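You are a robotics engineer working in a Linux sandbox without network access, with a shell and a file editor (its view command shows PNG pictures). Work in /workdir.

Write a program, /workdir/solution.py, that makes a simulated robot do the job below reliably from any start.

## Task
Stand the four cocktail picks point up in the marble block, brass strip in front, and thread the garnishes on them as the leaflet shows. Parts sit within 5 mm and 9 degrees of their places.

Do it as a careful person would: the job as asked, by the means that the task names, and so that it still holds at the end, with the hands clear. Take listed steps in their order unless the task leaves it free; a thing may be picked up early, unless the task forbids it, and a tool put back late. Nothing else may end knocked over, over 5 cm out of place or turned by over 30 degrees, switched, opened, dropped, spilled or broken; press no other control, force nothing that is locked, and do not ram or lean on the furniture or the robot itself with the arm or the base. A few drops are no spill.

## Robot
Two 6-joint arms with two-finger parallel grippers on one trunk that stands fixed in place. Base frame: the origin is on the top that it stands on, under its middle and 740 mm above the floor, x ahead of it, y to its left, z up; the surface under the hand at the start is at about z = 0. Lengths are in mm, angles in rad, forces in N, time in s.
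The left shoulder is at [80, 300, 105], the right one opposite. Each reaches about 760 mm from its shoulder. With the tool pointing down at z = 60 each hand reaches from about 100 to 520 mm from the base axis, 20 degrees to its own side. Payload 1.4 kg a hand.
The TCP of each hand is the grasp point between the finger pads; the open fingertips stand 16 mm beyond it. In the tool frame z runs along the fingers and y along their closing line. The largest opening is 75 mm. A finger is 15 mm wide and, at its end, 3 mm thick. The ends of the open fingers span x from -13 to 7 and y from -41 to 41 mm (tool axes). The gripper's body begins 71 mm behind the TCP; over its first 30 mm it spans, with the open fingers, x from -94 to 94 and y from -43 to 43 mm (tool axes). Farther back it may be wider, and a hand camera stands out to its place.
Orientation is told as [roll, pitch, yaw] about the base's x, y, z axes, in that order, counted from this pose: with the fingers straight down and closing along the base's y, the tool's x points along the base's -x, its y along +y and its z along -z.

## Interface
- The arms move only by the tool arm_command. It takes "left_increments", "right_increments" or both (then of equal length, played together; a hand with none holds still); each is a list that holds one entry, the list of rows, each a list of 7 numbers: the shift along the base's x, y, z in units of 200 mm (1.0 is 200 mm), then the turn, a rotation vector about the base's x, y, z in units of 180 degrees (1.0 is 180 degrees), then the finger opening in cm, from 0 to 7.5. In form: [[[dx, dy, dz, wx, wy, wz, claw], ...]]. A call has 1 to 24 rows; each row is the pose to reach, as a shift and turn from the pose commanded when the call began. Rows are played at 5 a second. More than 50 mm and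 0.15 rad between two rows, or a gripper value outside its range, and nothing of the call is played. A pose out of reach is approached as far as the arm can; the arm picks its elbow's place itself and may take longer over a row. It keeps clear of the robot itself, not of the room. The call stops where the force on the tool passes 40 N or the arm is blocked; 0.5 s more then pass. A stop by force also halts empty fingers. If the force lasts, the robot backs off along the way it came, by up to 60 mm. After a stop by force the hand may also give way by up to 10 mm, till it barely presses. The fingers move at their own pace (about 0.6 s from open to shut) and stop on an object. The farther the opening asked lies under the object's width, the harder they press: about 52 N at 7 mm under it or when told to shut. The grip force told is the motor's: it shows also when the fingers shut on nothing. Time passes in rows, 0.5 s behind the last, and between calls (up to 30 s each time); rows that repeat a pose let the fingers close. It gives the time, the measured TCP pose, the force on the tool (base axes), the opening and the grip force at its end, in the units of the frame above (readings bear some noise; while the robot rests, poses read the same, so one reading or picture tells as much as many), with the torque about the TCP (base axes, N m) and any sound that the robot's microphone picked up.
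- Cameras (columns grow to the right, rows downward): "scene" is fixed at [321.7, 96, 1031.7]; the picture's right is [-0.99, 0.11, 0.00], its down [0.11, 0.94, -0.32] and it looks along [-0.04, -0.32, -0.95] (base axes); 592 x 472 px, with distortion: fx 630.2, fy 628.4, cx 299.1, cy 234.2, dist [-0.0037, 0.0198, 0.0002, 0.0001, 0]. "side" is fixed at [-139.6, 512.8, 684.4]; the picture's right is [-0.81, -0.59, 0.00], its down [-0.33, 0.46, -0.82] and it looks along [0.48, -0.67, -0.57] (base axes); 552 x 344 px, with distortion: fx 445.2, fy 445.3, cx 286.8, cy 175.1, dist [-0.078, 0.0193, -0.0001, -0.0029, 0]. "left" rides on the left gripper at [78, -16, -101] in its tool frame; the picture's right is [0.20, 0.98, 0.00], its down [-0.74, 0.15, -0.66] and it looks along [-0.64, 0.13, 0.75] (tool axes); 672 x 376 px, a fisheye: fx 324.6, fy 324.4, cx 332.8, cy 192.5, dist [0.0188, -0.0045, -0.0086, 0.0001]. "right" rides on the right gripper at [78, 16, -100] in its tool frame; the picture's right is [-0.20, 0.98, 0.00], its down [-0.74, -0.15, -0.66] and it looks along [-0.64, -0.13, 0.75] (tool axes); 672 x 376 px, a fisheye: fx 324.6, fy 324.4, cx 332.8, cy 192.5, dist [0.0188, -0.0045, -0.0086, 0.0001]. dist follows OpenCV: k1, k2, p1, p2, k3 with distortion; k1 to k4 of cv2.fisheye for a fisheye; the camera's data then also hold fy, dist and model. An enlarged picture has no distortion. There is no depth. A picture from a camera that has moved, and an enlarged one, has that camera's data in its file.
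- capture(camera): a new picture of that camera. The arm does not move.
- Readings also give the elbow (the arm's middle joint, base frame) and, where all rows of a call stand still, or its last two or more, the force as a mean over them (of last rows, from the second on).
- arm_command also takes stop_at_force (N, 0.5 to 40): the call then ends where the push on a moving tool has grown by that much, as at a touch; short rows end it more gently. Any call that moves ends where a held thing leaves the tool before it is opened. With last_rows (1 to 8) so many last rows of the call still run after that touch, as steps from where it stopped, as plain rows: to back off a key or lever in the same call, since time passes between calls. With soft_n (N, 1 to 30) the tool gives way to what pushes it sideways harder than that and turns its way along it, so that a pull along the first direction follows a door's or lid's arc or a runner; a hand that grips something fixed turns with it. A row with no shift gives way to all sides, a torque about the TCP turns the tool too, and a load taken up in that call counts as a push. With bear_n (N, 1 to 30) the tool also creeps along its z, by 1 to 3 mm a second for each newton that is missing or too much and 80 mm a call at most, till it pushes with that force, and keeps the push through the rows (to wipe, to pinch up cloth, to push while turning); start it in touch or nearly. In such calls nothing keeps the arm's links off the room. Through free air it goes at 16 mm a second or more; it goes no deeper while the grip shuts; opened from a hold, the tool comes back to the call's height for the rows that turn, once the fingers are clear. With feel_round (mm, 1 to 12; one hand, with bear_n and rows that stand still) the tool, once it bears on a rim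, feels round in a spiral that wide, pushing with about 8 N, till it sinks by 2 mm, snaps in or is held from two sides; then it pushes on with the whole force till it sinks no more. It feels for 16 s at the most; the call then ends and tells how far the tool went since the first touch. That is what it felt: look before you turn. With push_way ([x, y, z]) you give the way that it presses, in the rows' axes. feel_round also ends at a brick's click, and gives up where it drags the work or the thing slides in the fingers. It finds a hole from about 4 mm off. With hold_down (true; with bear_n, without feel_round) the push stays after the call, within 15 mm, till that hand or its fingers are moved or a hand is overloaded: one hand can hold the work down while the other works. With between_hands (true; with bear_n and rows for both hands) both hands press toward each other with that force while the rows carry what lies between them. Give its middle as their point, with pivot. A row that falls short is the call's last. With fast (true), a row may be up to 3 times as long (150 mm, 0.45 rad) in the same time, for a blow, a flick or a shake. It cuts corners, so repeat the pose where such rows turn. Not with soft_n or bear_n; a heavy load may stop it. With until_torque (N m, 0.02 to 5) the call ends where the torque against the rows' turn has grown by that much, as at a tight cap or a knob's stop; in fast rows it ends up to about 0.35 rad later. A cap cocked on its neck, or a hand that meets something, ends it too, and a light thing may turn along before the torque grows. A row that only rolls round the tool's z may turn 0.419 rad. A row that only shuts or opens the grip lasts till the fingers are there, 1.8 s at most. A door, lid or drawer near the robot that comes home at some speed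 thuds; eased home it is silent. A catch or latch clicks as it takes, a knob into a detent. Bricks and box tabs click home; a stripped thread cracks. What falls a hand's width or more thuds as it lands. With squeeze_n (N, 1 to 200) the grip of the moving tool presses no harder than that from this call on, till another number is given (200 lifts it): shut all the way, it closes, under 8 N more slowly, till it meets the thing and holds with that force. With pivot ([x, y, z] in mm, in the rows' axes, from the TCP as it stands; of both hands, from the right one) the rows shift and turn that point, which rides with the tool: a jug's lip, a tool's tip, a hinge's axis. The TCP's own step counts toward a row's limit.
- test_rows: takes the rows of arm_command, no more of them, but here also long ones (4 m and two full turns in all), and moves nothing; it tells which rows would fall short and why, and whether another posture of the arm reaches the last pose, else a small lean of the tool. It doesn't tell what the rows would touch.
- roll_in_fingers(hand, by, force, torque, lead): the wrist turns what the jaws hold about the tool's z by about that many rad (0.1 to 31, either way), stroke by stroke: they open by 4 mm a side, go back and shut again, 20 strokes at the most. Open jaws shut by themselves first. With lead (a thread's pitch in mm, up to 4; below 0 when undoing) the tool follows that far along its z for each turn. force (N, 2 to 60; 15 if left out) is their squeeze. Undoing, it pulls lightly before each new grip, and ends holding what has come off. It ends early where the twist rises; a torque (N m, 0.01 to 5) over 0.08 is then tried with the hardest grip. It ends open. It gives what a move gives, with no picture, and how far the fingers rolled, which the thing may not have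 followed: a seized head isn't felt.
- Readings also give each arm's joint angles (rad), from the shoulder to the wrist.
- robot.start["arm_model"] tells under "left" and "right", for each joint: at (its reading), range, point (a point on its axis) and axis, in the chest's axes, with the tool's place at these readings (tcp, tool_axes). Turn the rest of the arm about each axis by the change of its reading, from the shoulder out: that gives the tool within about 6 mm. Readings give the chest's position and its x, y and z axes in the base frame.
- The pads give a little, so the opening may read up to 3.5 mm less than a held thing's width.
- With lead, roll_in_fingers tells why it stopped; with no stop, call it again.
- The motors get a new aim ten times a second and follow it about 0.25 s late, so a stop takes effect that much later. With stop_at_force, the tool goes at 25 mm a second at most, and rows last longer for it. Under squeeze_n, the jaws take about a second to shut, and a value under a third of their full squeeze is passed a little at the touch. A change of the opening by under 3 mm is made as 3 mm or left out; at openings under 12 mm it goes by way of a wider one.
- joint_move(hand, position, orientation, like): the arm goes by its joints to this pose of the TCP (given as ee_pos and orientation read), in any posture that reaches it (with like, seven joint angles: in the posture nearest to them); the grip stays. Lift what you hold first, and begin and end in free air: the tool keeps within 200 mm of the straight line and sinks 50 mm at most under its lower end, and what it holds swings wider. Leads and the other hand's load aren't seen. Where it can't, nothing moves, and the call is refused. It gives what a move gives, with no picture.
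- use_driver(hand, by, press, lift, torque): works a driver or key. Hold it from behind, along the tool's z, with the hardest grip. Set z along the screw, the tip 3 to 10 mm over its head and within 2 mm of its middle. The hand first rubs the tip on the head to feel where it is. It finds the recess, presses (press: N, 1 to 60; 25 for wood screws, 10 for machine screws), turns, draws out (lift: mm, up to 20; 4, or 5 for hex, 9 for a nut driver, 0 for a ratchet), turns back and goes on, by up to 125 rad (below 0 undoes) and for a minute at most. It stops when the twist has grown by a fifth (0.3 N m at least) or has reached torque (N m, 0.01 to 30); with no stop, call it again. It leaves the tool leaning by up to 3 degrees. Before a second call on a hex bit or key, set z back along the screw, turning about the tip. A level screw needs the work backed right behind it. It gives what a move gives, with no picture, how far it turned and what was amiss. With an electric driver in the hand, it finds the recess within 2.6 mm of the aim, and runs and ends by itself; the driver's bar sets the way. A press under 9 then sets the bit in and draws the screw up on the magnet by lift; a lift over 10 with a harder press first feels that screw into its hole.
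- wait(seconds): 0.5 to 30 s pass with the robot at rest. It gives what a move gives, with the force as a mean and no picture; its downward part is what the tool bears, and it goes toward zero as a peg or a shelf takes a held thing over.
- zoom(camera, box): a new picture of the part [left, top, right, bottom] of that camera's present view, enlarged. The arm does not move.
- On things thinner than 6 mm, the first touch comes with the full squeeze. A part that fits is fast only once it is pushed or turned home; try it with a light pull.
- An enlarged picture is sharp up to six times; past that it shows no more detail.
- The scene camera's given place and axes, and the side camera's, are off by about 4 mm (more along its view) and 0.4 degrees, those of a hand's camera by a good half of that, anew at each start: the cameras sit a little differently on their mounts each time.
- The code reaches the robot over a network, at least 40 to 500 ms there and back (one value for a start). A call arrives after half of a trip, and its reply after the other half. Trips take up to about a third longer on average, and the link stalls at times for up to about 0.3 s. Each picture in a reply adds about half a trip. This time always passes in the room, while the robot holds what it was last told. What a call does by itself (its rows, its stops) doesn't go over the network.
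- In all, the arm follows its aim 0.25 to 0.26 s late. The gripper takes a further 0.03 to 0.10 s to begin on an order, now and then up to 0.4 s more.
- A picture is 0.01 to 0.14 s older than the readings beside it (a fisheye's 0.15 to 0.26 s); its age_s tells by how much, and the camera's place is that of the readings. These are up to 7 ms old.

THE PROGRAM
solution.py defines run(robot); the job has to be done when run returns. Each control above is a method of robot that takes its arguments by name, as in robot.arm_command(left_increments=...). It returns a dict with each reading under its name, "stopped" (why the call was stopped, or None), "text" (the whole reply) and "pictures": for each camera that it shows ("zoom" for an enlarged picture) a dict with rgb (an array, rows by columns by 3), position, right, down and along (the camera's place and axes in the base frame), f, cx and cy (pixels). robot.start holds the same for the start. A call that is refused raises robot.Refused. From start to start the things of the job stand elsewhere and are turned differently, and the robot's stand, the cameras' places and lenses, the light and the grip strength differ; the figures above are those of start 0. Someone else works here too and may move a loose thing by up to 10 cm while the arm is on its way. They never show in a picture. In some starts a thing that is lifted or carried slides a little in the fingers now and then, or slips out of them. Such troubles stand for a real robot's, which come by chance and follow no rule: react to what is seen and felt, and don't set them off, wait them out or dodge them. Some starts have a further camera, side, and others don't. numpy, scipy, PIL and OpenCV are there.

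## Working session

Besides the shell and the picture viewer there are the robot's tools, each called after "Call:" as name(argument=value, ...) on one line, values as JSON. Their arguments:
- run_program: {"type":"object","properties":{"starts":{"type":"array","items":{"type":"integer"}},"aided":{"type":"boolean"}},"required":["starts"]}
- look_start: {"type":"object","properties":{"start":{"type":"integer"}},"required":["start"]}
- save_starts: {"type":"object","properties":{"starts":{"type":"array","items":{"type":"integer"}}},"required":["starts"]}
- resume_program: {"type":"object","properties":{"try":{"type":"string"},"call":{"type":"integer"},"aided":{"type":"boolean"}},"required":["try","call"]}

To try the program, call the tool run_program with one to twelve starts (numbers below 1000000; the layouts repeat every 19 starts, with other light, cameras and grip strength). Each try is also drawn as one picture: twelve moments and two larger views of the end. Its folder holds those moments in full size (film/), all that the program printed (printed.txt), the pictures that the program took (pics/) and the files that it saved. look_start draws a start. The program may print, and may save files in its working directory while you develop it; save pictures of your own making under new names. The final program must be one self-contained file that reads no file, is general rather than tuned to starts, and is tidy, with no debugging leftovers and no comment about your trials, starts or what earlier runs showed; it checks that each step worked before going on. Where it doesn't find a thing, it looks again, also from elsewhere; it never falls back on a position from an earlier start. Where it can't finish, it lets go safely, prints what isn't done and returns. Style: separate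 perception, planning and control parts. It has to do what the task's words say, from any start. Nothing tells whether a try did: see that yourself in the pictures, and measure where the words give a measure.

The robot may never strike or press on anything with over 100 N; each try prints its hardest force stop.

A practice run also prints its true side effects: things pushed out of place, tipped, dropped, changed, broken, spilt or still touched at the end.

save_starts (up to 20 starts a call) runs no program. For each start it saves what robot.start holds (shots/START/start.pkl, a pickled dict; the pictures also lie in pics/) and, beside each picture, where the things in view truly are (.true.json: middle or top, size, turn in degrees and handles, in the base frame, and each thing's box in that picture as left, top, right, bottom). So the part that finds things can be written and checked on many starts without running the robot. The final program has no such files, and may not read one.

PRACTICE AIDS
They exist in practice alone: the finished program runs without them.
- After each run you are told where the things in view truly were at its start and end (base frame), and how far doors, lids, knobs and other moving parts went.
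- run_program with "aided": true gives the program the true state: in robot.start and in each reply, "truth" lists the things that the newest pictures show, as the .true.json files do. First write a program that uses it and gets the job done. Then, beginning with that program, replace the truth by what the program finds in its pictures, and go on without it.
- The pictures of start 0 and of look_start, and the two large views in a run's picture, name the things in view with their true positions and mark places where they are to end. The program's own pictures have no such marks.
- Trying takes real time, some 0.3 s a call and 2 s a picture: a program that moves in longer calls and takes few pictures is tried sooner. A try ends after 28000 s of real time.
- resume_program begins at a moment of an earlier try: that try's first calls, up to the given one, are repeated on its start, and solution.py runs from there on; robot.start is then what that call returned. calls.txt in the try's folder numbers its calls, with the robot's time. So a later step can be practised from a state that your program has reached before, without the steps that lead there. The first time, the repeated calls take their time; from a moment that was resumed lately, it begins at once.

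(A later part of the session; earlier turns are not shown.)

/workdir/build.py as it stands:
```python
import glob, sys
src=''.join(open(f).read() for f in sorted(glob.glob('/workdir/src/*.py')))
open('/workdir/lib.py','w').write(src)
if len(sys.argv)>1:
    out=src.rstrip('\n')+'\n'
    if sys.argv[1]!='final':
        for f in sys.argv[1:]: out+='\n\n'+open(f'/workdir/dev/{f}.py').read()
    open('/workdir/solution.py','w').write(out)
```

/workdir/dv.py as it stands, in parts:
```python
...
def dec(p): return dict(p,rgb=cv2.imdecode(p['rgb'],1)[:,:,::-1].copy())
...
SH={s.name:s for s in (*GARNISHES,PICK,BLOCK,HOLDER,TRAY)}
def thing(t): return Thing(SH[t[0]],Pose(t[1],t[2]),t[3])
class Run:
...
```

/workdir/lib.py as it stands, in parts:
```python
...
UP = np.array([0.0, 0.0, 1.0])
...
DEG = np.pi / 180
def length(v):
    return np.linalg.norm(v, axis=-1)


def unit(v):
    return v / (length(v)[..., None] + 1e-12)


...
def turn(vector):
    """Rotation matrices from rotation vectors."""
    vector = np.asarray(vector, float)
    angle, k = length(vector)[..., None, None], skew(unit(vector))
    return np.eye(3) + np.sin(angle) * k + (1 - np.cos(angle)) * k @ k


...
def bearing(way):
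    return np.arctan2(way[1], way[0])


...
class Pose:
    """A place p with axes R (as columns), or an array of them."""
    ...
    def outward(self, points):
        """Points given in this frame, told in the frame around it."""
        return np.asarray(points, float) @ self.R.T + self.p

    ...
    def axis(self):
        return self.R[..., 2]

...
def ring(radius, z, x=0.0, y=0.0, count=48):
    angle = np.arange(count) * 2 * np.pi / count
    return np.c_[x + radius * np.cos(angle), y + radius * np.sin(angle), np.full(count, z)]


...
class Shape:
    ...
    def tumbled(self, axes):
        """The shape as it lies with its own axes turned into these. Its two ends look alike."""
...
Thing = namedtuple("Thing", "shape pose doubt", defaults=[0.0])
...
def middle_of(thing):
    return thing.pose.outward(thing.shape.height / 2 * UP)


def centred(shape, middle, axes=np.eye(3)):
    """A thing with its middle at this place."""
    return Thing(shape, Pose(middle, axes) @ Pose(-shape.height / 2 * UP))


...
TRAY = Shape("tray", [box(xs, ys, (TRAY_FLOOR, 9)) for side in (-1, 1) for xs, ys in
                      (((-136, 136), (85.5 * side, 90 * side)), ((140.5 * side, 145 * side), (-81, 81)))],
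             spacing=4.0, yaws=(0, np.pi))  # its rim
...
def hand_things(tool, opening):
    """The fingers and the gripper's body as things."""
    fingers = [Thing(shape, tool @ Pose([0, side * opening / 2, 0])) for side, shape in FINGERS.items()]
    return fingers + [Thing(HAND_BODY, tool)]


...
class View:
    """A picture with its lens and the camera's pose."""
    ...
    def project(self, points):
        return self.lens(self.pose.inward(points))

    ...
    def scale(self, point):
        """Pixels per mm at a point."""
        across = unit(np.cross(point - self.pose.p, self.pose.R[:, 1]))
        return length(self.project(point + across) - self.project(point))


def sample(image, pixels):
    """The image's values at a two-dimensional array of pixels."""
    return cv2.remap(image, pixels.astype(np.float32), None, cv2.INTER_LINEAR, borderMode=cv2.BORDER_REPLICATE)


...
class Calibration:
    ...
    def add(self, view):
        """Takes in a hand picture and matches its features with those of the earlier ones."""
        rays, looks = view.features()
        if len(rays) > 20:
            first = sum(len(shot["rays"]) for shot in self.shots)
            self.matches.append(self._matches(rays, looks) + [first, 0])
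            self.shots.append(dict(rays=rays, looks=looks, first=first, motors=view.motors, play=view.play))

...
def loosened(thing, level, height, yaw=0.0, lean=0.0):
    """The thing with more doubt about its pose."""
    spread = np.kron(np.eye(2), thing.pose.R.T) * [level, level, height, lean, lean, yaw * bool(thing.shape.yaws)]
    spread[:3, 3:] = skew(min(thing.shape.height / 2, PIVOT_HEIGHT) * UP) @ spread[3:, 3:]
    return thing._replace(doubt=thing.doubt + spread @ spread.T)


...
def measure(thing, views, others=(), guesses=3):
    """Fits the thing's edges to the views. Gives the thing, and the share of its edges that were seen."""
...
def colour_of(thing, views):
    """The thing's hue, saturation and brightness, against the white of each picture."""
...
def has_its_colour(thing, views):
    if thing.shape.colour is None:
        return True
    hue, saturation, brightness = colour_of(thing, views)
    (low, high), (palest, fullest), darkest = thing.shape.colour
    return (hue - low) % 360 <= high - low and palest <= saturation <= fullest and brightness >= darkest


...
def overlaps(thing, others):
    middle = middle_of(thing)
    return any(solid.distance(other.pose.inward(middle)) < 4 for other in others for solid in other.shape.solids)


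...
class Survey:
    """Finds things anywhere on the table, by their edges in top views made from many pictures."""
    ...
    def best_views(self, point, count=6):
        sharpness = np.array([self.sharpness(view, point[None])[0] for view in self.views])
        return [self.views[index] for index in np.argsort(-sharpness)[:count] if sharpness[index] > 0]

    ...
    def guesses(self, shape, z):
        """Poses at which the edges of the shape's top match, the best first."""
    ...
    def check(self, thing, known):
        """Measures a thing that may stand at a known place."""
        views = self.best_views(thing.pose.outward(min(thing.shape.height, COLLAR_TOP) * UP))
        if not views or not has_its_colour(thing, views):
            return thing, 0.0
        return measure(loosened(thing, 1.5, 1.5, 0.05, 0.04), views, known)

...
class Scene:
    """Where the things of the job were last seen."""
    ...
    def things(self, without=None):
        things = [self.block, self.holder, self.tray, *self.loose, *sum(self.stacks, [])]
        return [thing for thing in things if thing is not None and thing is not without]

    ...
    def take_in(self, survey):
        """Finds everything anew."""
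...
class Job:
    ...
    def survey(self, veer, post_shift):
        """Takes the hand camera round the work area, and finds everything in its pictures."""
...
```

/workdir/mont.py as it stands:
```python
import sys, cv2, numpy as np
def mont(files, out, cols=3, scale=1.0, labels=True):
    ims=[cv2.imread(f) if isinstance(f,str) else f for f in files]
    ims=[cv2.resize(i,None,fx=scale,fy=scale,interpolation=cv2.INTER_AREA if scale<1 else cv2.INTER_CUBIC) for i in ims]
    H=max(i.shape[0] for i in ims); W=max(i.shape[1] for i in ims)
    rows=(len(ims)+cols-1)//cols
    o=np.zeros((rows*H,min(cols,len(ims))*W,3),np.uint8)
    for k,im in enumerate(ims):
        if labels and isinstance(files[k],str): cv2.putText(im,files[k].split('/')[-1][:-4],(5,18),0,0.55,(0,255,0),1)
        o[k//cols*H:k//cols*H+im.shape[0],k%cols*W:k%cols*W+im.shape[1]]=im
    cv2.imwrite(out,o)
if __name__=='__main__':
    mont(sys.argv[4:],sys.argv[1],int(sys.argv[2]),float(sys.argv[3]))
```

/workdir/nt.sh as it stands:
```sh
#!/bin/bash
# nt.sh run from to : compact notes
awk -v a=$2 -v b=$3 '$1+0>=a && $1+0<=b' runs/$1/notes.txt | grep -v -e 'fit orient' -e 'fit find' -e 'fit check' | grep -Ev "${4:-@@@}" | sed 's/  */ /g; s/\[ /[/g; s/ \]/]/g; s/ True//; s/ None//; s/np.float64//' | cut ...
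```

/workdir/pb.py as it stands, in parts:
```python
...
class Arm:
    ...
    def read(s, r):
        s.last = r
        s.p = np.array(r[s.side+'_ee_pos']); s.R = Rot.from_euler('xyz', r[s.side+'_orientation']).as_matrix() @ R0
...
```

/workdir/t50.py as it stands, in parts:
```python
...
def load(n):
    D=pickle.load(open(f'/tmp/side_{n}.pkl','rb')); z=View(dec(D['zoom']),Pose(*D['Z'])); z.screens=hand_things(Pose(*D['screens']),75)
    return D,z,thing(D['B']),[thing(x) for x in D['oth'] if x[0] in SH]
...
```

View /workdir/v/a.png

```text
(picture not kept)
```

```bash
cd /workdir && python3 build.py && cat > t75.py <<'EOF'
# extract the surveys and inspections of toss runs into small files
from dv import *
import glob,re,os
os.makedirs('cases',exist_ok=True)
for d in sorted(glob.glob(f'runs/{sys.argv[1]}*')):
    r=Run(d[5:]); notes=open(d+'/notes.txt').read().split('\n'); V=r.D['views']
    for l in notes:
        m=re.match(r'(\d+) == SURVEY \[(.*?)\]',l)
        if m and int(m[1])>50:
            n=int(m[1]); ks=[k for k in V if n-40<k<=n and V[k]['picture'].get('model')=='fisheye' and V[k].get('side')=='right'][-18:]
            pickle.dump(dict(views={k:V[k] for k in ks},counts=[int(x) for x in m[2].split(',')]),open(f'cases/s_{d[5:8]}_{d[14:]}_{n}.pkl','wb'))
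    seen=set()
    for k,o in r.fits:
        if k['by']=='find_lie' and tuple(k['views']) not in seen and k['views']:
            seen.add(tuple(k['views']))
            pickle.dump(dict(views={n:V[n] for n in k['views']},before=k['before'],others=k['others']),open(f'cases/i_{d[5:8]}_{d[14:]}_{k["views"][-1]}.pkl','wb'))
    del r,V
EOF
python3 t75.py 033; ls cases | wc -l; du -sh cases; python3 - <<'EOF'
import pickle
D=pickle.load(open('/workdir/cases/i_033_1127_1299.pkl','rb'))
for k,v in D['views'].items(): print(k,[t for t in v['truth'] if 'cherry' in str(t)][:1]); break
EOF
```

```text
181
804M	cases
1291 [{'name': 'red cherry', 'centre': [231.0, -126.0, 14.0], 'size': [23.0, 23.0, 19.0], 'yaw': -93.0, 'tilt': 0, 'foot_top_z': [4.0, 23.0]}]
```

```bash
cd /workdir && df -h . | tail -1 && cat > cs.py <<'EOF'
from dv import *
import glob
def mkview(n,d):
    v=View(dec(d['picture']),Pose(*d['pose'])); v.n=n; v.truth=d['truth']; v.tool=Pose(*d['tool']); v.opening=d['opening']; v.screens=hand_things(v.tool,v.opening); return v
def case(f):
    D=pickle.load(open(f,'rb')); D['views']=[mkview(n,d) for n,d in D['views'].items()]; return D
def near_truth(views,name,p):
    T=[t for v in views[::-1] for t in v.truth or [] if name in t['name']]
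    return min(T,key=lambda t:length(np.array(t['centre'])-p)) if T else None
def mid0(D):
    b=D['before']; return b[1]+SH[b[0]].height/2*UP
EOF
cat > t76.py <<'EOF'
from cs import *
import re
for f in sorted(glob.glob('cases/i_*'),key=lambda f:[int(x) for x in re.findall(r'\d+',f)]):
    D=pickle.load(open(f,'rb')); _,run,st,n=f[6:-4].split('_')
    class V: pass
    vs=[]
    for d in D['views'].values(): v=V(); v.truth=d['truth']; vs.append(v)
    t=near_truth(vs,D['before'][0],mid0(D))
    l=[l for l in open(f'runs/{run}_start{st}/notes.txt') if l.startswith(n+' == INSPECT')]
    est=int(re.search(r'lean (\d+)',l[0])[1]) if l else None
    tt=t and min(t['tilt'],180-t['tilt'])
    if est is None or t is None or abs(min(est,180-est)-tt)>8: print(st,n,D['before'][0][:5],len(vs),'guess',mid0(D).round(),'true',t and (t['centre'],t['tilt'],t['yaw']),'est',est)
EOF
python3 t76.py; ls cases/i_* | wc -l
```

```text
/dev/vda        252G   22G   60G  27% /
1124 930 olive 5 guess [ 536. -287.   55.] true ([459.0, -196.0, 65.0], 0, -129.0) est 57
1125 992 pearl 4 guess [318. 121.  12.] true ([360.0, -64.0, 9.0], 103, 87.0) est 92
1125 1047 pearl 5 guess [320. 124.   9.] true ([360.0, -64.0, 9.0], 103, 87.0) est 87
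1125 1101 pearl 5 guess [320. 125.   9.] true ([360.0, -64.0, 9.0], 103, 87.0) est 52
1125 1154 pearl 4 guess [320. 124.  10.] true ([360.0, -64.0, 9.0], 103, 87.0) est 86
1126 565 pearl 5 guess [321.  28.  13.] true ([379.0, -199.0, 9.0], 63, -45.0) est 91
1126 1206 olive 5 guess [ 549. -377.   57.] true ([469.0, -256.0, 65.0], 180, -131.0) est 59
1126 1343 olive 5 guess [ 552. -379.   56.] true ([469.0, -256.0, 65.0], 180, -131.0) est 60
1126 1398 olive 5 guess [ 550. -376.   57.] true ([469.0, -256.0, 65.0], 180, -131.0) est 62
1127 281 cherr 5 guess [412. -26.  39.] true ([238.0, -16.0, 14.0], 0, -93.0) est 75
1127 1299 cherr 5 guess [ 309. -339.   31.] true ([302.0, -345.0, 36.0], 0, 133.0) est 75
1127 1992 cherr 5 guess [ 309. -339.   32.] true ([303.0, -342.0, 36.0], 0, 133.0) est 56
1127 2029 cherr 5 guess [ 309. -339.   32.] true ([301.0, -330.0, 36.0], 104, -5.0) est 56
1127 2132 cherr 5 guess [ 310. -339.   32.] true ([301.0, -339.0, 36.0], 180, -8.0) est 70
1127 2286 cherr 5 guess [ 311. -337.   28.] true ([304.0, -338.0, 36.0], 180, -48.0) est 65
1127 2324 cherr 5 guess [ 265. -343.   31.] true ([255.0, -339.0, 36.0], 90, -169.0) est 53
1127 2633 cherr 5 guess [ 260. -334.   31.] true ([255.0, -339.0, 36.0], 90, -170.0) est 54
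1127 2699 cherr 5 guess [ 354. -337.   31.] true ([346.0, -339.0, 36.0], 90, -97.0) est 61
1127 2807 cherr 5 guess [ 307. -344.   28.] true ([299.0, -344.0, 36.0], 90, 74.0) est 57
1127 2862 cherr 5 guess [ 302. -339.   31.] true ([299.0, -344.0, 36.0], 90, 74.0) est 57
1127 2917 cherr 5 guess [ 303. -339.   31.] true ([299.0, -344.0, 36.0], 90, 74.0) est 58
1127 2972 cherr 5 guess [ 304. -338.   31.] true ([299.0, -344.0, 36.0], 90, 74.0) est 60
1127 3030 cherr 5 guess [ 302. -339.   31.] true ([299.0, -344.0, 36.0], 90, 74.0) est 57
1127 3064 cherr 5 guess [ 311. -339.   31.] true ([309.0, -338.0, 35.0], 0, 86.0) est 49
1127 3106 cherr 5 guess [ 311. -339.   31.] true ([306.0, -346.0, 35.0], 0, 63.0) est 51
1128 355 olive 5 guess [ 495. -318.   55.] true ([261.0, -91.0, 16.0], 0, -91.0) est 63
1129 234 cherr 5 guess [389. -36.  40.] true ([198.0, -38.0, 14.0], 0, -90.0) est 84
1129 361 candi 5 guess [ 343. -164.    4.] true None est 1
1129 1272 cherr 5 guess [ 240. -338.   34.] true ([247.0, -337.0, 37.0], 90, 59.0) est 57
1129 1301 cherr 5 guess [ 285. -335.   34.] true ([291.0, -323.0, 35.0], 180, 103.0) est None
101
```

```bash
cd /workdir && cat > t77.py <<'EOF'
from cs import *
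rows=[]
for a in sys.argv[1:]:
    D=case(glob.glob(f'cases/i_*{a}.pkl')[0]); m=mid0(D); row=[]
    for v in D['views']:
        u=v.project(m); s=v.scale(m)*22/90
        g=u+s*np.stack(np.meshgrid(np.arange(-90,90),np.arange(-90,90)),-1)
        row.append(sample(v.rgb,g)[::-1,::-1,::-1])
    rows.append(np.hstack(row+[row[0]*0]*(5-len(row))))
cv2.imwrite('v/a.png',np.vstack(rows))
EOF
python3 t77.py 1127_1299 1127_2324 1127_2862 1129_1272 1125_552 1125_1047
```

```text
Traceback (most recent call last):
  File "/workdir/t77.py", line 4, in <module>
    D=case(glob.glob(f'cases/i_*{a}.pkl')[0]); m=mid0(D); row=[]
           ~~~~~~~~~~~~~~~~~~~~~~~~~~~~~~^^^
IndexError: list index out of range
```

View /workdir/v/a.png

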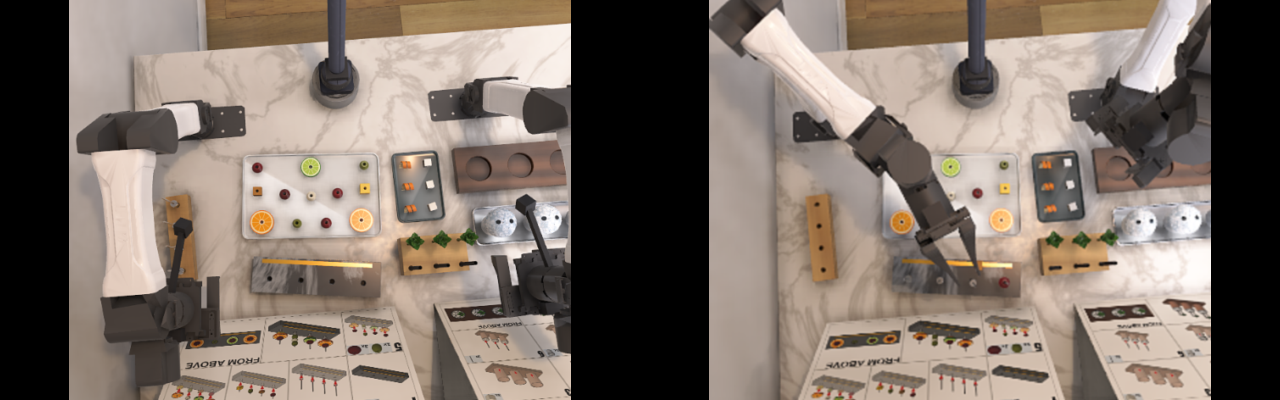

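```bash
cd /workdir && python3 t77.py 1127_1299 1127_2324 1127_2862 1129_1272 1125_1047
```

```text
(no output)
```

View /workdir/v/a.png

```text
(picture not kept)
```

```bash
cd /workdir && cat > t78.py <<'EOF'
from cs import *
def scene_of(D):
    S=Survey(D['views']); sc=Scene(); sc.stacks=[[None]*c for c in D['counts']]
    f=Scene._find_garnishes; 
    def g(self,survey,table):
        for pose in islice(survey.guesses(TRAY, table), 1): self.tray,_=survey.check(Thing(TRAY,pose),[self.block])
        self.table=table
    Scene._find_garnishes=g; sc.take_in(S); Scene._find_garnishes=f; return sc,S
if __name__=='__main__':
  for a,name,p in (('1124_834','olive',(365,-231,7)),('1124_874','olive',(365,-231,7)),('1125_981','pearl onion',(360,-64,9)),('1125_1087','pearl onion',(360,-64,9)),('1126_552','pearl onion',(367,-200,12)),('1126_670','pearl onion',(367,-200,12)),('1126_1192','olive',(262,-252,16)),('1126_1247','olive',(262,-252,16)),('1127_1006','pearl onion',(341,-87,5)),('1127_2471','olive',(343,-73,5)),('1129_998','olive',(176,-68,13)),('1129_608','pineapple cube',(308,-108,8))):
    D=case(glob.glob(f'cases/s_*{a}.pkl')[0]); sc,S=scene_of(D); sh=SH[name]; p=np.array(p,float); t=near_truth(D['views'],name,p)
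    print(a,name,t['centre'],t['tilt'],t['yaw'],'table',round(sc.table,1))
    for lying in (0,1):
        so=sh.tumbled(turn([0,90*DEG,0])) if lying else sh; z=sc.table+(4 if t['centre'][2]>12 else 0); out=[]; k=0
        for i,pose in enumerate(islice(S.guesses(so,z),200)):
            views=S.best_views(pose.outward(so.height*UP)); th=loosened(Thing(so,pose),2,2.5,2/so.radius); true=length((pose.p-p)[:2])<10
            ok=len(views)>1 and not overlaps(th,sc.things()) and has_its_colour(th,views)
            if true or (ok and k<4):
                f,su=measure(th,views,sc.things()); out.append(f"{'*' if true else ''}#{i}/{k} {su:.2f}"+(f' ok={ok} col={colour_of(th,views)}' if true else f' {pose.p[:2].round()}'))
            k+=ok
        print('   ',lying,' | '.join(out),flush=True)
EOF
timeout 560 python3 t78.py 2>&1 | cut -c1-230
```

```text
1124_834 olive [371.0, -230.0, 9.0] 94 60.0 table -2.4
    0 *#7/0 0.21 ok=True col=[64.05  0.61  0.56] | *#13/1 0.14 ok=True col=[66.88  0.4   0.61]
    1 *#1/0 0.26 ok=True col=[63.06  0.47  0.52] | *#14/1 0.24 ok=True col=[66.1   0.39  0.51] | *#105/2 0.20 ok=False col=[68.41  0.28  0.62]
1124_874 olive [371.0, -230.0, 9.0] 94 60.0 table -2.3
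    0 *#6/0 0.20 ok=True col=[64.44  0.52  0.64] | *#10/1 0.22 ok=True col=[62.7   0.62  0.59] | #53/2 0.12 [ 580. -298.] | #113/3 0.21 [ 602. -306.]
    1 *#3/0 0.14 ok=True col=[65.34  0.49  0.58] | #4/1 0.14 [329.  75.] | #84/2 0.28 [ 600. -304.] | #103/3 0.28 [ 590. -300.]
1125_981 pearl onion [360.0, -64.0, 9.0] 103 87.0 table -1.7
    0 #4/0 0.23 [348. -64.] | #5/1 0.39 [321. 125.] | #16/2 0.29 [274. 126.] | #17/3 0.25 [228. 128.]
    1 #10/0 0.27 [ 298. -261.] | #14/1 0.29 [206.  78.] | #26/2 0.26 [229. 132.] | #27/3 0.10 [ 412. -101.]
1125_1087 pearl onion [360.0, -64.0, 9.0] 103 87.0 table -1.9
    0 #6/0 0.28 [274. 126.] | #7/1 0.31 [320. 125.] | #9/2 0.27 [346. -65.] | #20/3 0.27 [228. 128.]
    1 #20/0 0.12 [ 408. -168.] | #23/1 0.12 [ 410. -121.] | #24/2 0.15 [ 406. -185.] | #28/3 0.28 [ 300. -260.]
1126_552 pearl onion [379.0, -199.0, 9.0] 63 -45.0 table 0.2
    0 *#2/0 0.28 ok=True col=[60.    0.05  1.  ] | #8/1 0.20 [276.  30.] | #10/2 0.25 [322.  29.] | #13/3 0.22 [229.  31.]
    1 #5/0 0.25 [231.  35.] | #13/1 0.25 [390. 121.] | #19/2 0.16 [ 284. -385.] | #20/3 0.28 [208. -21.] | *#33/8 0.33 ok=True col=[82.81  0.04  0.9 ]
1126_670 pearl onion [379.0, -199.0, 9.0] 63 -45.0 table -0.1
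    0 *#0/0 0.21 ok=True col=[53.69  0.06  0.99] | #6/1 0.20 [229.  29.] | #10/2 0.23 [324.  30.] | #13/3 0.22 [276.  30.]
    1 #7/0 0.15 [311. 152.] | #8/1 0.25 [390. 122.] | #10/2 0.14 [230.  62.] | #11/3 0.22 [209. -18.] | *#41/10 0.34 ok=True col=[62.78  0.06  0.92]
1126_1192 olive [271.0, -252.0, 14.0] 86 77.0 table 0.2
    0 *#5/0 0.23 ok=True col=[66.47  0.53  0.56] | *#169/1 0.24 ok=True col=[65.96  0.48  0.56]
    1 *#2/0 0.21 ok=True col=[69.09  0.46  0.53]
1126_1247 olive [271.0, -252.0, 14.0] 86 77.0 table 0.0
    0 *#5/0 0.27 ok=True col=[64.1   0.58  0.58] | *#7/1 0.17 ok=True col=[66.16  0.44  0.63] | #50/2 0.14 [ 535. -266.] | #82/3 0.18 [ 616. -414.]
    1 *#2/0 0.22 ok=True col=[68.49  0.46  0.54] | *#164/1 0.23 ok=False col=[71.33  0.25  0.65]
1127_1006 pearl onion [337.0, -92.0, 9.0] 63 -129.0 table -4.9
    0 *#2/0 0.28 ok=True col=[69.15  0.07  1.03] | #18/1 0.15 [ 311. -205.] | #19/2 0.10 [346.   5.] | #22/3 0.09 [ 132. -136.] | *#105/64 0.22 ok=False col=[45.41  0.07  0.76]
    1 #5/0 0.26 [ 286. -206.] | #8/1 0.29 [172. 138.] | #15/2 0.20 [190. 129.] | #19/3 0.30 [171. 121.] | *#28/6 0.36 ok=True col=[48.21  0.08  0.89]
1127_2471 olive [340.0, -78.0, 9.0] 86 -6.0 table -4.8
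    0 *#5/0 0.17 ok=True col=[63.93  0.44  0.63] | *#13/1 0.20 ok=True col=[61.45  0.5   0.54]
    1 *#0/0 0.30 ok=True col=[62.91  0.47  0.53]
1129_998 olive [183.0, -68.0, 14.0] 98 25.0 table -2.4
    0 *#4/0 0.30 ok=True col=[64.91  0.51  0.63] | *#8/1 0.29 ok=True col=[63.54  0.56  0.56] | #88/2 0.25 [456.  21.]
    1 *#1/0 0.27 ok=True col=[65.71  0.51  0.58] | *#2/1 0.30 ok=False col=[72.87  0.16  0.6 ]
1129_608 pineapple cube [314.0, -107.0, 9.0] 0 -53.0 table -2.1
    0 *#0/0 0.65 ok=True col=[49.37  0.7   1.01] | #17/1 0.25 [250.  -2.] | #18/2 0.29 [ 239. -190.] | #20/3 0.19 [235.  -2.]
    1 *#0/0 0.45 ok=True col=[48.13  0.73  1.05] | #27/1 0.23 [ 255. -185.] | #48/2 0.27 [260.  -1.] | #73/3 0.25 [ 261. -199.]
```

```bash
cd /workdir && cat > t79.py <<'EOF'
from cs import *
import re,os
def bore_shade(thing, views):
    shades=[0.2]
    for view,end in product(views,(0,1)):
        rings=thing.pose.outward([ring(radius,end*thing.shape.height) for radius in (1.5,5.5)])
        if (2*end-1)*unit(view.pose.p-rings[0,0])@thing.pose.axis>0.35:
            inner,outer=np.percentile(sample(view.rgb,view.project(rings)).sum(-1),25,axis=1)
            shades.append(1-min(inner/(outer+1),1))
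    return np.mean(shades)
def all_lies(thing,views,others,pos=3.0):
    fits=[]
    for lean,step in ((0,30),(60,30),(90,30)):
        axes=turn([0,lean*DEG,0]); shape=thing.shape.tumbled(axes) if lean else thing.shape
        for yaw in np.arange(0,{0:90,60:360,90:180}[lean],step)*DEG:
            fitted,su=measure(loosened(centred(shape,middle_of(thing),turn(yaw*UP)),pos,pos,0.15,0.15),views,others)
            fitted,su=measure(loosened(Thing(shape,fitted.pose),1,1,0.15,0.15),views,others)
            lie=centred(thing.shape,middle_of(fitted),fitted.pose.R@axes); fits.append((lie,su,bore_shade(lie,views)))
    return fits
lean=lambda t: round(np.arccos(abs(t.pose.axis[2]))/DEG)
if __name__=='__main__':
  for f in sorted(glob.glob('cases/i_*'),key=lambda f:[int(x) for x in re.findall(r'\d+',f)])[int(sys.argv[1])::2]:
    D=case(f); _,run,st,n=f[6:-4].split('_'); sh=SH[D['before'][0]]; t=near_truth(D['views'],sh.name,mid0(D)); t0=time.time()
    F=all_lies(centred(sh,mid0(D)),D['views'],[thing(o) for o in D['others']])
    a=max(F,key=lambda f:f[1]); b=max(F,key=lambda f:f[1]+0.5*f[2])
    ok=t and length(np.array(t['centre'])-mid0(D))<25; tt=min(t['tilt'],180-t['tilt']) if ok else None
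    print(st,n,sh.name[:5],'true',tt,'| edges',lean(a[0]),f'{a[1]:.2f} {a[2]:.2f} | both',lean(b[0]),round(bearing(b[0].pose.axis*np.sign(b[0].pose.axis[2]))/DEG),f'{b[1]:.2f} {b[2]:.2f}',(middle_of(b[0])-mid0(D)).round(),f'{time.time()-t0:.0f}s','' if ok and abs(lean(b[0])-tt)<9 else 'BAD' if ok else 'NOTRUTH',flush=True)
EOF
(OMP_NUM_THREADS=1 python3 t79.py 0 > v/l0.txt 2>&1 &) ; OMP_NUM_THREADS=1 timeout 570 python3 t79.py 1 > v/l1.txt 2>&1; cat v/l0.txt v/l1.txt | wc -l; cat v/l0.txt v/l1.txt | grep -E "BAD|NOTRUTH|Error" | sort
```

```text
99
1124 930 olive true None | edges 59 0.47 0.19 | both 59 145 0.47 0.19 [-0.  1.  4.] 5s NOTRUTH
1125 1047 pearl true None | edges 83 0.32 0.04 | both 71 25 0.31 0.07 [-1. -1.  2.] 5s NOTRUTH
1125 1101 pearl true None | edges 76 0.35 0.07 | both 78 2 0.33 0.20 [-1. -1.  2.] 5s NOTRUTH
1125 1154 pearl true None | edges 85 0.36 0.05 | both 53 104 0.31 0.20 [ 1.  2. -0.] 4s NOTRUTH
1125 1208 pearl true None | edges 88 0.39 0.05 | both 77 1 0.31 0.20 [-1. -0.  2.] 5s NOTRUTH
1125 992 pearl true None | edges 85 0.34 0.05 | both 72 3 0.32 0.10 [ 1.  2. -1.] 4s NOTRUTH
1126 1206 olive true None | edges 62 0.47 0.10 | both 61 145 0.45 0.13 [0. 1. 4.] 6s NOTRUTH
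1126 1343 olive true None | edges 68 0.49 0.11 | both 68 151 0.49 0.11 [4. 1. 4.] 6s NOTRUTH
1126 1398 olive true None | edges 62 0.51 0.06 | both 62 151 0.51 0.06 [2. 0. 3.] 5s NOTRUTH
1126 565 pearl true None | edges 88 0.29 0.07 | both 88 -63 0.29 0.07 [-1. -1.  1.] 5s NOTRUTH
1126 621 pearl true None | edges 58 0.35 0.10 | both 58 0 0.35 0.10 [1. 0. 1.] 5s NOTRUTH
1127 2286 cherr true 0 | edges 71 0.43 0.20 | both 9 -62 0.37 0.67 [-1.  3.  1.] 5s BAD
1127 2633 cherr true 90 | edges 85 0.41 0.12 | both 78 101 0.38 0.51 [ 1. -1.  1.] 5s BAD
1127 2670 cherr true 54 | edges 88 0.39 0.20 | both 88 -141 0.39 0.20 [-6.  3.  1.] 5s BAD
1127 2699 cherr true 90 | edges 65 0.41 0.20 | both 79 176 0.33 0.41 [-2.  2. -3.] 5s BAD
1127 2732 cherr true 50 | edges 65 0.38 0.21 | both 65 30 0.38 0.21 [-3.  3. -2.] 5s BAD
1127 2807 cherr true 90 | edges 58 0.40 0.15 | both 73 164 0.31 0.62 [-1.  2.  0.] 5s BAD
1127 281 cherr true None | edges 72 0.57 0.20 | both 86 -40 0.55 0.31 [-2. -0.  1.] 5s NOTRUTH
1127 2917 cherr true 90 | edges 60 0.42 0.20 | both 76 164 0.32 0.50 [1. 0. 1.] 5s BAD
1127 2972 cherr true 90 | edges 67 0.41 0.20 | both 78 164 0.37 0.50 [ 2. -2. -1.] 5s BAD
1127 3030 cherr true 90 | edges 56 0.43 0.20 | both 74 167 0.33 0.44 [2. 1. 2.] 5s BAD
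1127 3064 cherr true 0 | edges 52 0.45 0.20 | both 10 -48 0.40 0.70 [ 3.  7. -1.] 5s BAD
1127 3106 cherr true 0 | edges 59 0.42 0.20 | both 10 -47 0.34 0.71 [-0. -1. -1.] 5s BAD
1127 320 cherr true None | edges 2 0.51 0.67 | both 2 -53 0.51 0.67 [ 0. -1.  1.] 5s NOTRUTH
1128 355 olive true None | edges 65 0.46 0.06 | both 64 141 0.45 0.13 [-1.  0.  4.] 5s NOTRUTH
1129 234 cherr true None | edges 83 0.67 0.61 | both 83 -10 0.67 0.61 [-0. -1.  2.] 5s NOTRUTH
1129 263 cherr true None | edges 1 0.74 0.60 | both 1 -120 0.74 0.60 [-0. -1.  0.] 5s NOTRUTH
1129 361 candi true None | edges 1 0.60 0.71 | both 1 52 0.60 0.71 [-0. -0.  1.] 5s NOTRUTH
```

```bash
cd /workdir && cat v/l0.txt v/l1.txt | grep -v -E "BAD|NOTRUTH" | awk '{print $16, $15, $3, $5, $1, $2}' | sort -n | head -14; echo; cat v/l0.txt v/l1.txt | grep -v -E "BAD|NOTRUTH" | awk '{print $15+0.5*$16, $3, $5, $1, $2}' | sort -n | head -8
```

```text
0.34 0.56 olive 72 1127 2560
0.38 0.60 pinea 90 1125 535
0.39 0.73 pinea 76 1127 722
0.41 0.44 cherr 77 1127 2207
0.41 0.45 cherr 76 1127 2029
0.41 0.47 candi 90 1127 441
0.41 0.63 pinea 90 1125 675
0.42 0.67 pinea 90 1125 605
0.43 0.70 pinea 90 1125 747
0.46 0.54 olive 86 1127 596
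0.47 0.57 candi 90 1127 413
0.48 0.53 pinea 90 1127 792
0.49 0.33 cherr 90 1127 2862
0.49 0.45 cherr 77 1127 2099

0.575 cherr 90 1127 2862
0.645 cherr 77 1127 2207
0.655 cherr 76 1127 2029
0.665 cherr 0 1127 2132
0.675 candi 90 1127 441
0.695 cherr 77 1127 2099
0.72 olive 86 1126 295
0.73 cherr 90 1127 2324
```

```bash
cd /workdir && cat > t80.py <<'EOF'
from cs import *
D=case(glob.glob(f'cases/s_*{sys.argv[1]}.pkl')[0]); m=np.array(eval(sys.argv[2]),float); S=Survey(D['views']); row=[]
print([t for t in D['views'][5].truth if 'wheel' in t['name']])
for v in S.best_views(m,4):
    u=v.project(m); s=v.scale(m)*80/140
    g=u+s*np.stack(np.meshgrid(np.arange(-140,140),np.arange(-140,140)),-1)
    row.append(sample(v.rgb,g)[::-1,::-1,::-1])
cv2.imwrite('v/a.png',np.hstack(row))
EOF
python3 t80.py 1128_537 "(395,25,58)"; ./nt.sh 033_start1128 480 571 "fit (find|check|orient)|travel" | cut -c1-150 | tail -42
```

```text
[{'name': 'orange wheel', 'centre': [254.0, -164.0, 8.0], 'size': [50.0, 50.0, 8.0], 'yaw': -91.0, 'tilt': 0, 'foot_top_z': [4.0, 12.0]}, {'name': 'lime wheel', 'centre': [142.0, -58.0, 8.0], 'size': [42.0, 42.0, 8.0], 'yaw': -91.0, 'tilt': 0, 'foot_top_z': [4.0, 12.0]}, {'name': 'orange wheel', 'centre': [389.0, 22.0, 57.0], 'size': [50.0, 50.0, 8.0], 'yaw': -141.0, 'tilt': 64, 'foot_top_z': [28.0, 87.0]}]
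496 SEAT offset [-2.7 -0.2 1.2] miss [-0.4 -0.3 7.1] held [1.1 0.3 15.2] -28.9
496 settle 0 [396.5 35.6 126.] err [-0.4 -0.3 7.1] F [-0.7, -1.2, -0.5] op 48.7
497 STOPPED stopped in row 7 (right hand): the held thing left the tool; the commanded pose is now the measured one
497 TEXT head pan, tilt: [-0.112, 1.093] / stopped in row 7 (right hand): the held thing left the tool; the commanded pose is now 
497 dip 1 116.03144015036085 err [1.4 0.7 -13.6] F [2.0, 2.0, 1.4] op 37.5
499 fingers ((60.2),) {} -> 59.9 0.0
499 SETBACK the part is no longer in the fingers
500 glide 1 [395.7 36.1 148.8] err [-0.2 -0.2 1.] F [-4.0, -4.4, -3.1] op 59.9
537 == SURVEY [2, 2, 2, 2] ['ora', 'lim', 'che', 'che', 'che', 'pea', 'oli']
537 == STRAYS [('oli', array([195.1, 30.8, 9.3]))]
540 == TAKE orange wheel [250.4 -162.6 2.9] tilt 23 heading 37
543 fit remeasu orange wheel 0.87 [251.8 -162.3 2.7] d [1.2 -0.6 -0.2] lean [0.1 -0.1]
544 glide 1 [250.6 -163.2 9.3] err [-1.1 0.6 0.2] F [-0.3, 1.2, 2.0] op 59.9
545 fit remeasu orange wheel 0.86 [251.8 -162.6 2.7] d [-0.2 -0.2 0.] lean [0.3 -0.2]
552 settle 7 [250.6 -163.5 4.3] err [-0.4 0.5 -0.] F [-0.9, 0.6, -0.8] op 59.9
554 fingers (0,) {} -> 47.5 2.6
555 glide 1 [251.5 -162.2 30.7] err [-1.5 -0.3 -0.1] F [-0.8, 0.0, -1.8] op 47.5
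555 == PUT orange wheel heading 42
556 glide 1 [250.5 -163.3 147.1] err [-0.6 0.1 -2.5] F [-1.3, -1.0, -1.6] op 47.5
559 fit observe orange wheel 0.86 [398.5 32.8 155.2] d [0.3 0.4 0.4] lean [0.2 -0.7]
559 fit observe orange wheel 0.82 [398.3 34.2 157.2] d [0.7 1.2 2.] lean [0.3 -0.5]
559 fit observe pick 0.42 [397.8 34.6 6.4] d [-0.3 0. 0.1] lean [6.4 -0.1]
559 fit observe pick 0.87 [396.8 34.7 4.7] d [0.2 1.9 0.3] lean [6.4 -1.5]
559 SEAT offset [-0.7 -0. -1.6] miss [-13.2 0.5 33.3] held [1. 0.4 14.3] -23.6
560 glide 1 [408.7 41.3 134.] err [-2. 1.1 -0.9] F [-1.8, -2.7, -0.6] op 47.5
562 settle 2 [408.7 41.3 122.] err [-1. 0.1 8.7] F [1.7, 1.7, 1.0] op 47.5
564 fit observe orange wheel 0.87 [407.8 40.6 130.6] d [-0. 0. 0.] lean [0.7 -0.2]
564 fit observe orange wheel 0.85 [407.2 42.1 132.1] d [0.5 1.4 1.4] lean [0.9 -0.]
564 fit observe pick 0.51 [398.2 35. 6.4] d [0.3 0. 0.1] lean [5.9 0.]
564 fit observe pick 0.87 [397.5 35. 5.4] d [0.1 1.9 0.3] lean [6. -1.3]
564 SEAT offset [-0.6 -0.3 -0.9] miss [-0.9 -0.1 8.] held [1.1 0.4 14.1] -23.7
564 settle 0 [408.3 41.2 122.7] err [-0.9 -0.1 8.] F [1.7, 1.7, 1.0] op 47.5
565 dip 1 112.7359261396999 err [-1.3 0. -9.5] F [0.6, 0.4, 0.7] op 47.5
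567 fit observe orange wheel 0.87 [407.4 40.4 113.2] d [0.1 0. -0.] lean [2.7 -0.2]
567 fit observe orange wheel 0.87 [406.4 41.6 115.1] d [0. 1.6 1.9] lean [3. -0.]
567 fit observe pick 0.57 [398. 34.7 6.6] d [-0.1 -0.1 0.2] lean [5.7 -0.3]
567 fit observe pick 0.78 [397.9 34.4 5.2] d [0.1 1.4 0.4] lean [5.7 -0.9]
567 SEAT offset [-0.3 -0.6 -1.3] miss [-0.8 -0.1 -9.3] held [1.2 0.5 14.] -23.8
568 glide 1 [398.2 34.2 72.9] err [3.2 -0.3 0.1] F [5.2, 4.1, 2.0] op 47.3
570 fingers ((59.0),) {} -> 59.4 0.0
571 fit remeasu orange wheel 0.16 [396.2 32.3 67.1] d [-3. -0.7 -2.7] lean [1.7 -0.8]
571 SETBACK the orange wheel is not seen where it should be
```

View /workdir/v/a.png

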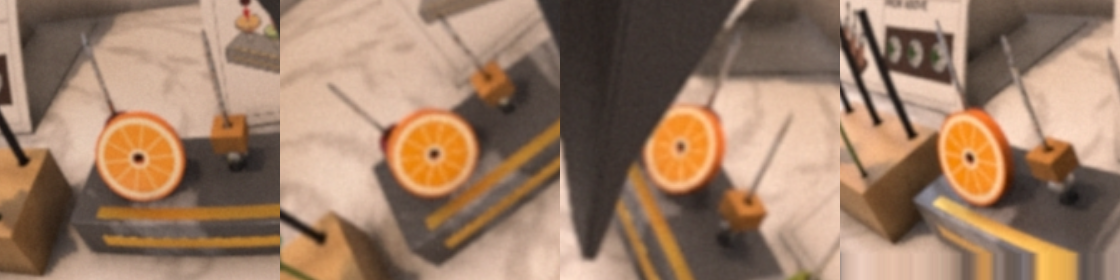

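```bash
cd /workdir && awk '$1>=472 && $1<=497' runs/033_start1128/notes.txt | grep -v TEXT | sed 's/  */ /g' | cut -c1-130; python3 fits.py 4 0.6 033_start1128:491,033_start1128:492,033_start1128:495,033_start1128:496 2>&1 | tail -3; cat fits.py | head -20
```

```text
472 travel 1 None [398. 34.2 154.9] err [-1.7 3.1 -1.5] F [-4.1, -5.2, -3.7] op 48.7
474 fit orient marble block 0.36 [387.1 -58.4 -0.9] d [ 1.4 -0.3 1.2] lean [-0.2 0.1]
474 fit observe orange wheel 0.85 [396.2 37.6 153.6] d [0.2 0.4 0.2] lean [ 0.6 -0.6]
474 fit observe orange wheel 0.78 [398. 39.7 154.3] d [1.9 1.9 0.7] lean [ 0.6 -0.5]
474 fit observe pick 0.38 [398. 34.3 6.8] d [-0.1 0.1 -0.1] lean [2. 2.3]
474 fit observe pick 0.82 [395.2 34.6 7.1] d [-1. 2.6 0.9] lean [1. 0.3]
474 SEAT offset [-2.8 0. 0.2] miss [-0.3 2.1 28.2] held [ 1.2 0.3 15. ] -29.0
475 glide 1 True [397.2 35.5 137.1] err [ 1.4 -0.5 -10.3] F [3.6, 4.7, 2.0] op 48.7
479 settle 4 True [397.2 35.5 125.1] err [-0. -0.3 4.9] F [-0.7, -1.3, -0.2] op 48.7
481 fit orient marble block 0.46 [385.9 -58.3 -1.8] d [ 0.3 -0.1 0.3] lean [-0.1 -0. ]
481 fit observe orange wheel 0.85 [396.7 35.3 130.2] d [-0.5 0.1 0.2] lean [1.3 0.4]
481 fit observe orange wheel 0.81 [397.9 37.8 129.9] d [ 1.4 2.4 -0.3] lean [1.3 0.5]
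481 fit observe pick 0.40 [398.5 34.9 6.8] d [ 0.5 0.6 -0.1] lean [1.8 2.1]
481 fit observe pick 0.80 [396.1 33.8 8. ] d [-0.8 2.1 0.8] lean [0.6 0.5]
481 SEAT offset [-2. -0.8 1.1] miss [-0. 0.5 3.9] held [ 1.2 0.3 15. ] -29.0
481 == PUT orange wheel heading 5
482 glide 1 True [397.2 35.3 147.1] err [-0.2 1.8 -1.5] F [-0.4, -1.3, -0.7] op 48.7
483 travel 1 None [398. 34.2 154.9] err [ 0.9 1.6 -8.9] F [-2.0, -1.0, -2.3] op 48.7
485 fit orient marble block 0.50 [385.6 -58.3 -2.1] d [-0.1 -0. -0. ] lean [-0.1 -0. ]
485 fit observe orange wheel 0.86 [398.2 35.9 146.2] d [-0.5 0.1 0.3] lean [0.9 0.4]
485 fit observe orange wheel 0.78 [399.9 38.5 145.7] d [ 1.9 2.4 -0.5] lean [0.9 0.5]
485 fit observe pick 0.38 [398. 34.4 6.7] d [ 0. 0.1 -0.2] lean [1.5 2.6]
485 fit observe pick 0.78 [395.2 34.4 8.4] d [-1.1 2.8 1.1] lean [0.7 0.4]
485 SEAT offset [-2.8 -0.3 1.5] miss [ 2.4 0.4 19.5] held [ 1.1 0.3 15.2] -28.9
486 glide 1 True [396.6 35.2 138.3] err [ 1.6 -1.7 -6.1] F [4.1, 4.1, 1.8] op 48.7
494 settle 8 True [396.6 35.2 126.3] err [-0.4 0. 6.8] F [-0.7, -1.2, -0.5] op 48.7
496 fit orient marble block 0.55 [385.8 -58.3 -1.9] d [ 0.2 -0.1 0.2] lean [-0.1 -0. ]
496 fit observe orange wheel 0.86 [395.5 35.3 133.5] d [-0.6 0.1 0.3] lean [1.1 0.4]
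496 fit observe orange wheel 0.77 [397.2 37.6 133.3] d [ 1.9 2.2 -0.2] lean [1. 0.5]
496 fit observe pick 0.39 [398.3 34.7 6.8] d [ 0.3 0.4 -0.1] lean [2. 2.1]
496 fit observe pick 0.76 [395.4 34.4 8. ] d [-1. 2.5 1. ] lean [0.6 0.5]
496 SEAT offset [-2.7 -0.2 1.2] miss [-0.4 -0.3 7.1] held [ 1.1 0.3 15.2] -28.9
496 settle 0 True [396.5 35.6 126. ] err [-0.4 -0.3 7.1] F [-0.7, -1.2, -0.5] op 48.7
497 STOPPED stopped in row 7 (right hand): the held thing left the tool; the commanded pose is now the measured one
497 dip 1 None 116.03144015036085 err [ 1.4 0.7 -13.6] F [2.0, 2.0, 1.4] op 37.5
    name,ns=a.split(':'); r=Run(name)
    ^^^^^^^
ValueError: too many values to unpack (expected 2)
from dv import *
# usage: fits.py cols scale run:view,view ...
ims=[]
for a in sys.argv[3:]:
  name,ns=a.split(':'); r=Run(name)
  for n in map(int,ns.split(',')):
    n=min(r.D['views'],key=lambda k:abs(k-n)); v=r.view(n); im=None; best={}
    for k,o in r.fits:
        if k['views']==[n] and o['support']>best.get(o['after'][0],[-1])[0]+.05: best[o['after'][0]]=(o['support'],k,o)
    for su,k,o in best.values(): im=draw(v,[thing(k['before'] if k['by']=='orient' else o['after'])],[thing(x) for x in k['others'] if x[0] in SH],flip=False,im=im)
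    if im is None: im=draw(v,[],flip=False)
    if 'tool' in r.D['views'][n]: im=im[::-1,::-1].copy()
    cv2.putText(im,f'{name[4:]} {n} '+' '.join(f'{b[0]:.2f}' for b in best.values()),(5,25),0,0.8,(0,255,0),2); ims.append(im)
mont(ims,'v/a.png',int(sys.argv[1]),float(sys.argv[2]))
```

```bash
cd /workdir && python3 fits.py 2 0.7 033_start1128:495,496 && python3 - <<'EOF'
from dv import *
r=Run('033_start1128'); n=-1
for nm,k,rep in r.log:
    n+=nm!='measure'
    if nm!='measure' and n in (495,496,497,498): print(n,nm,rep.get('clock'),rep.get('right_opening'),rep.get('right_grasp_force'),[(t['name'][:6],t['centre'],t['tilt']) for t in rep.get('truth') or [] if t['centre'][1]>10 and t['centre'][0]>380 and t['centre'][2]>50])
EOF
```

```text
495 zoom None None None [('steel ', [402.0, 33.0, 68.0], 0), ('orange', [396.0, 33.0, 142.0], 0)]
496 zoom None None None [('steel ', [402.0, 33.0, 68.0], 0), ('orange', [396.0, 33.0, 142.0], 0)]
497 arm_command 967.8 37.5 0.1 [('steel ', [406.0, 32.0, 68.0], 4), ('orange', [390.0, 19.0, 58.0], 64)]
498 arm_command 969.4 13.4 0.0 [('steel ', [406.0, 35.0, 68.0], 5), ('orange', [389.0, 22.0, 57.0], 64)]
```

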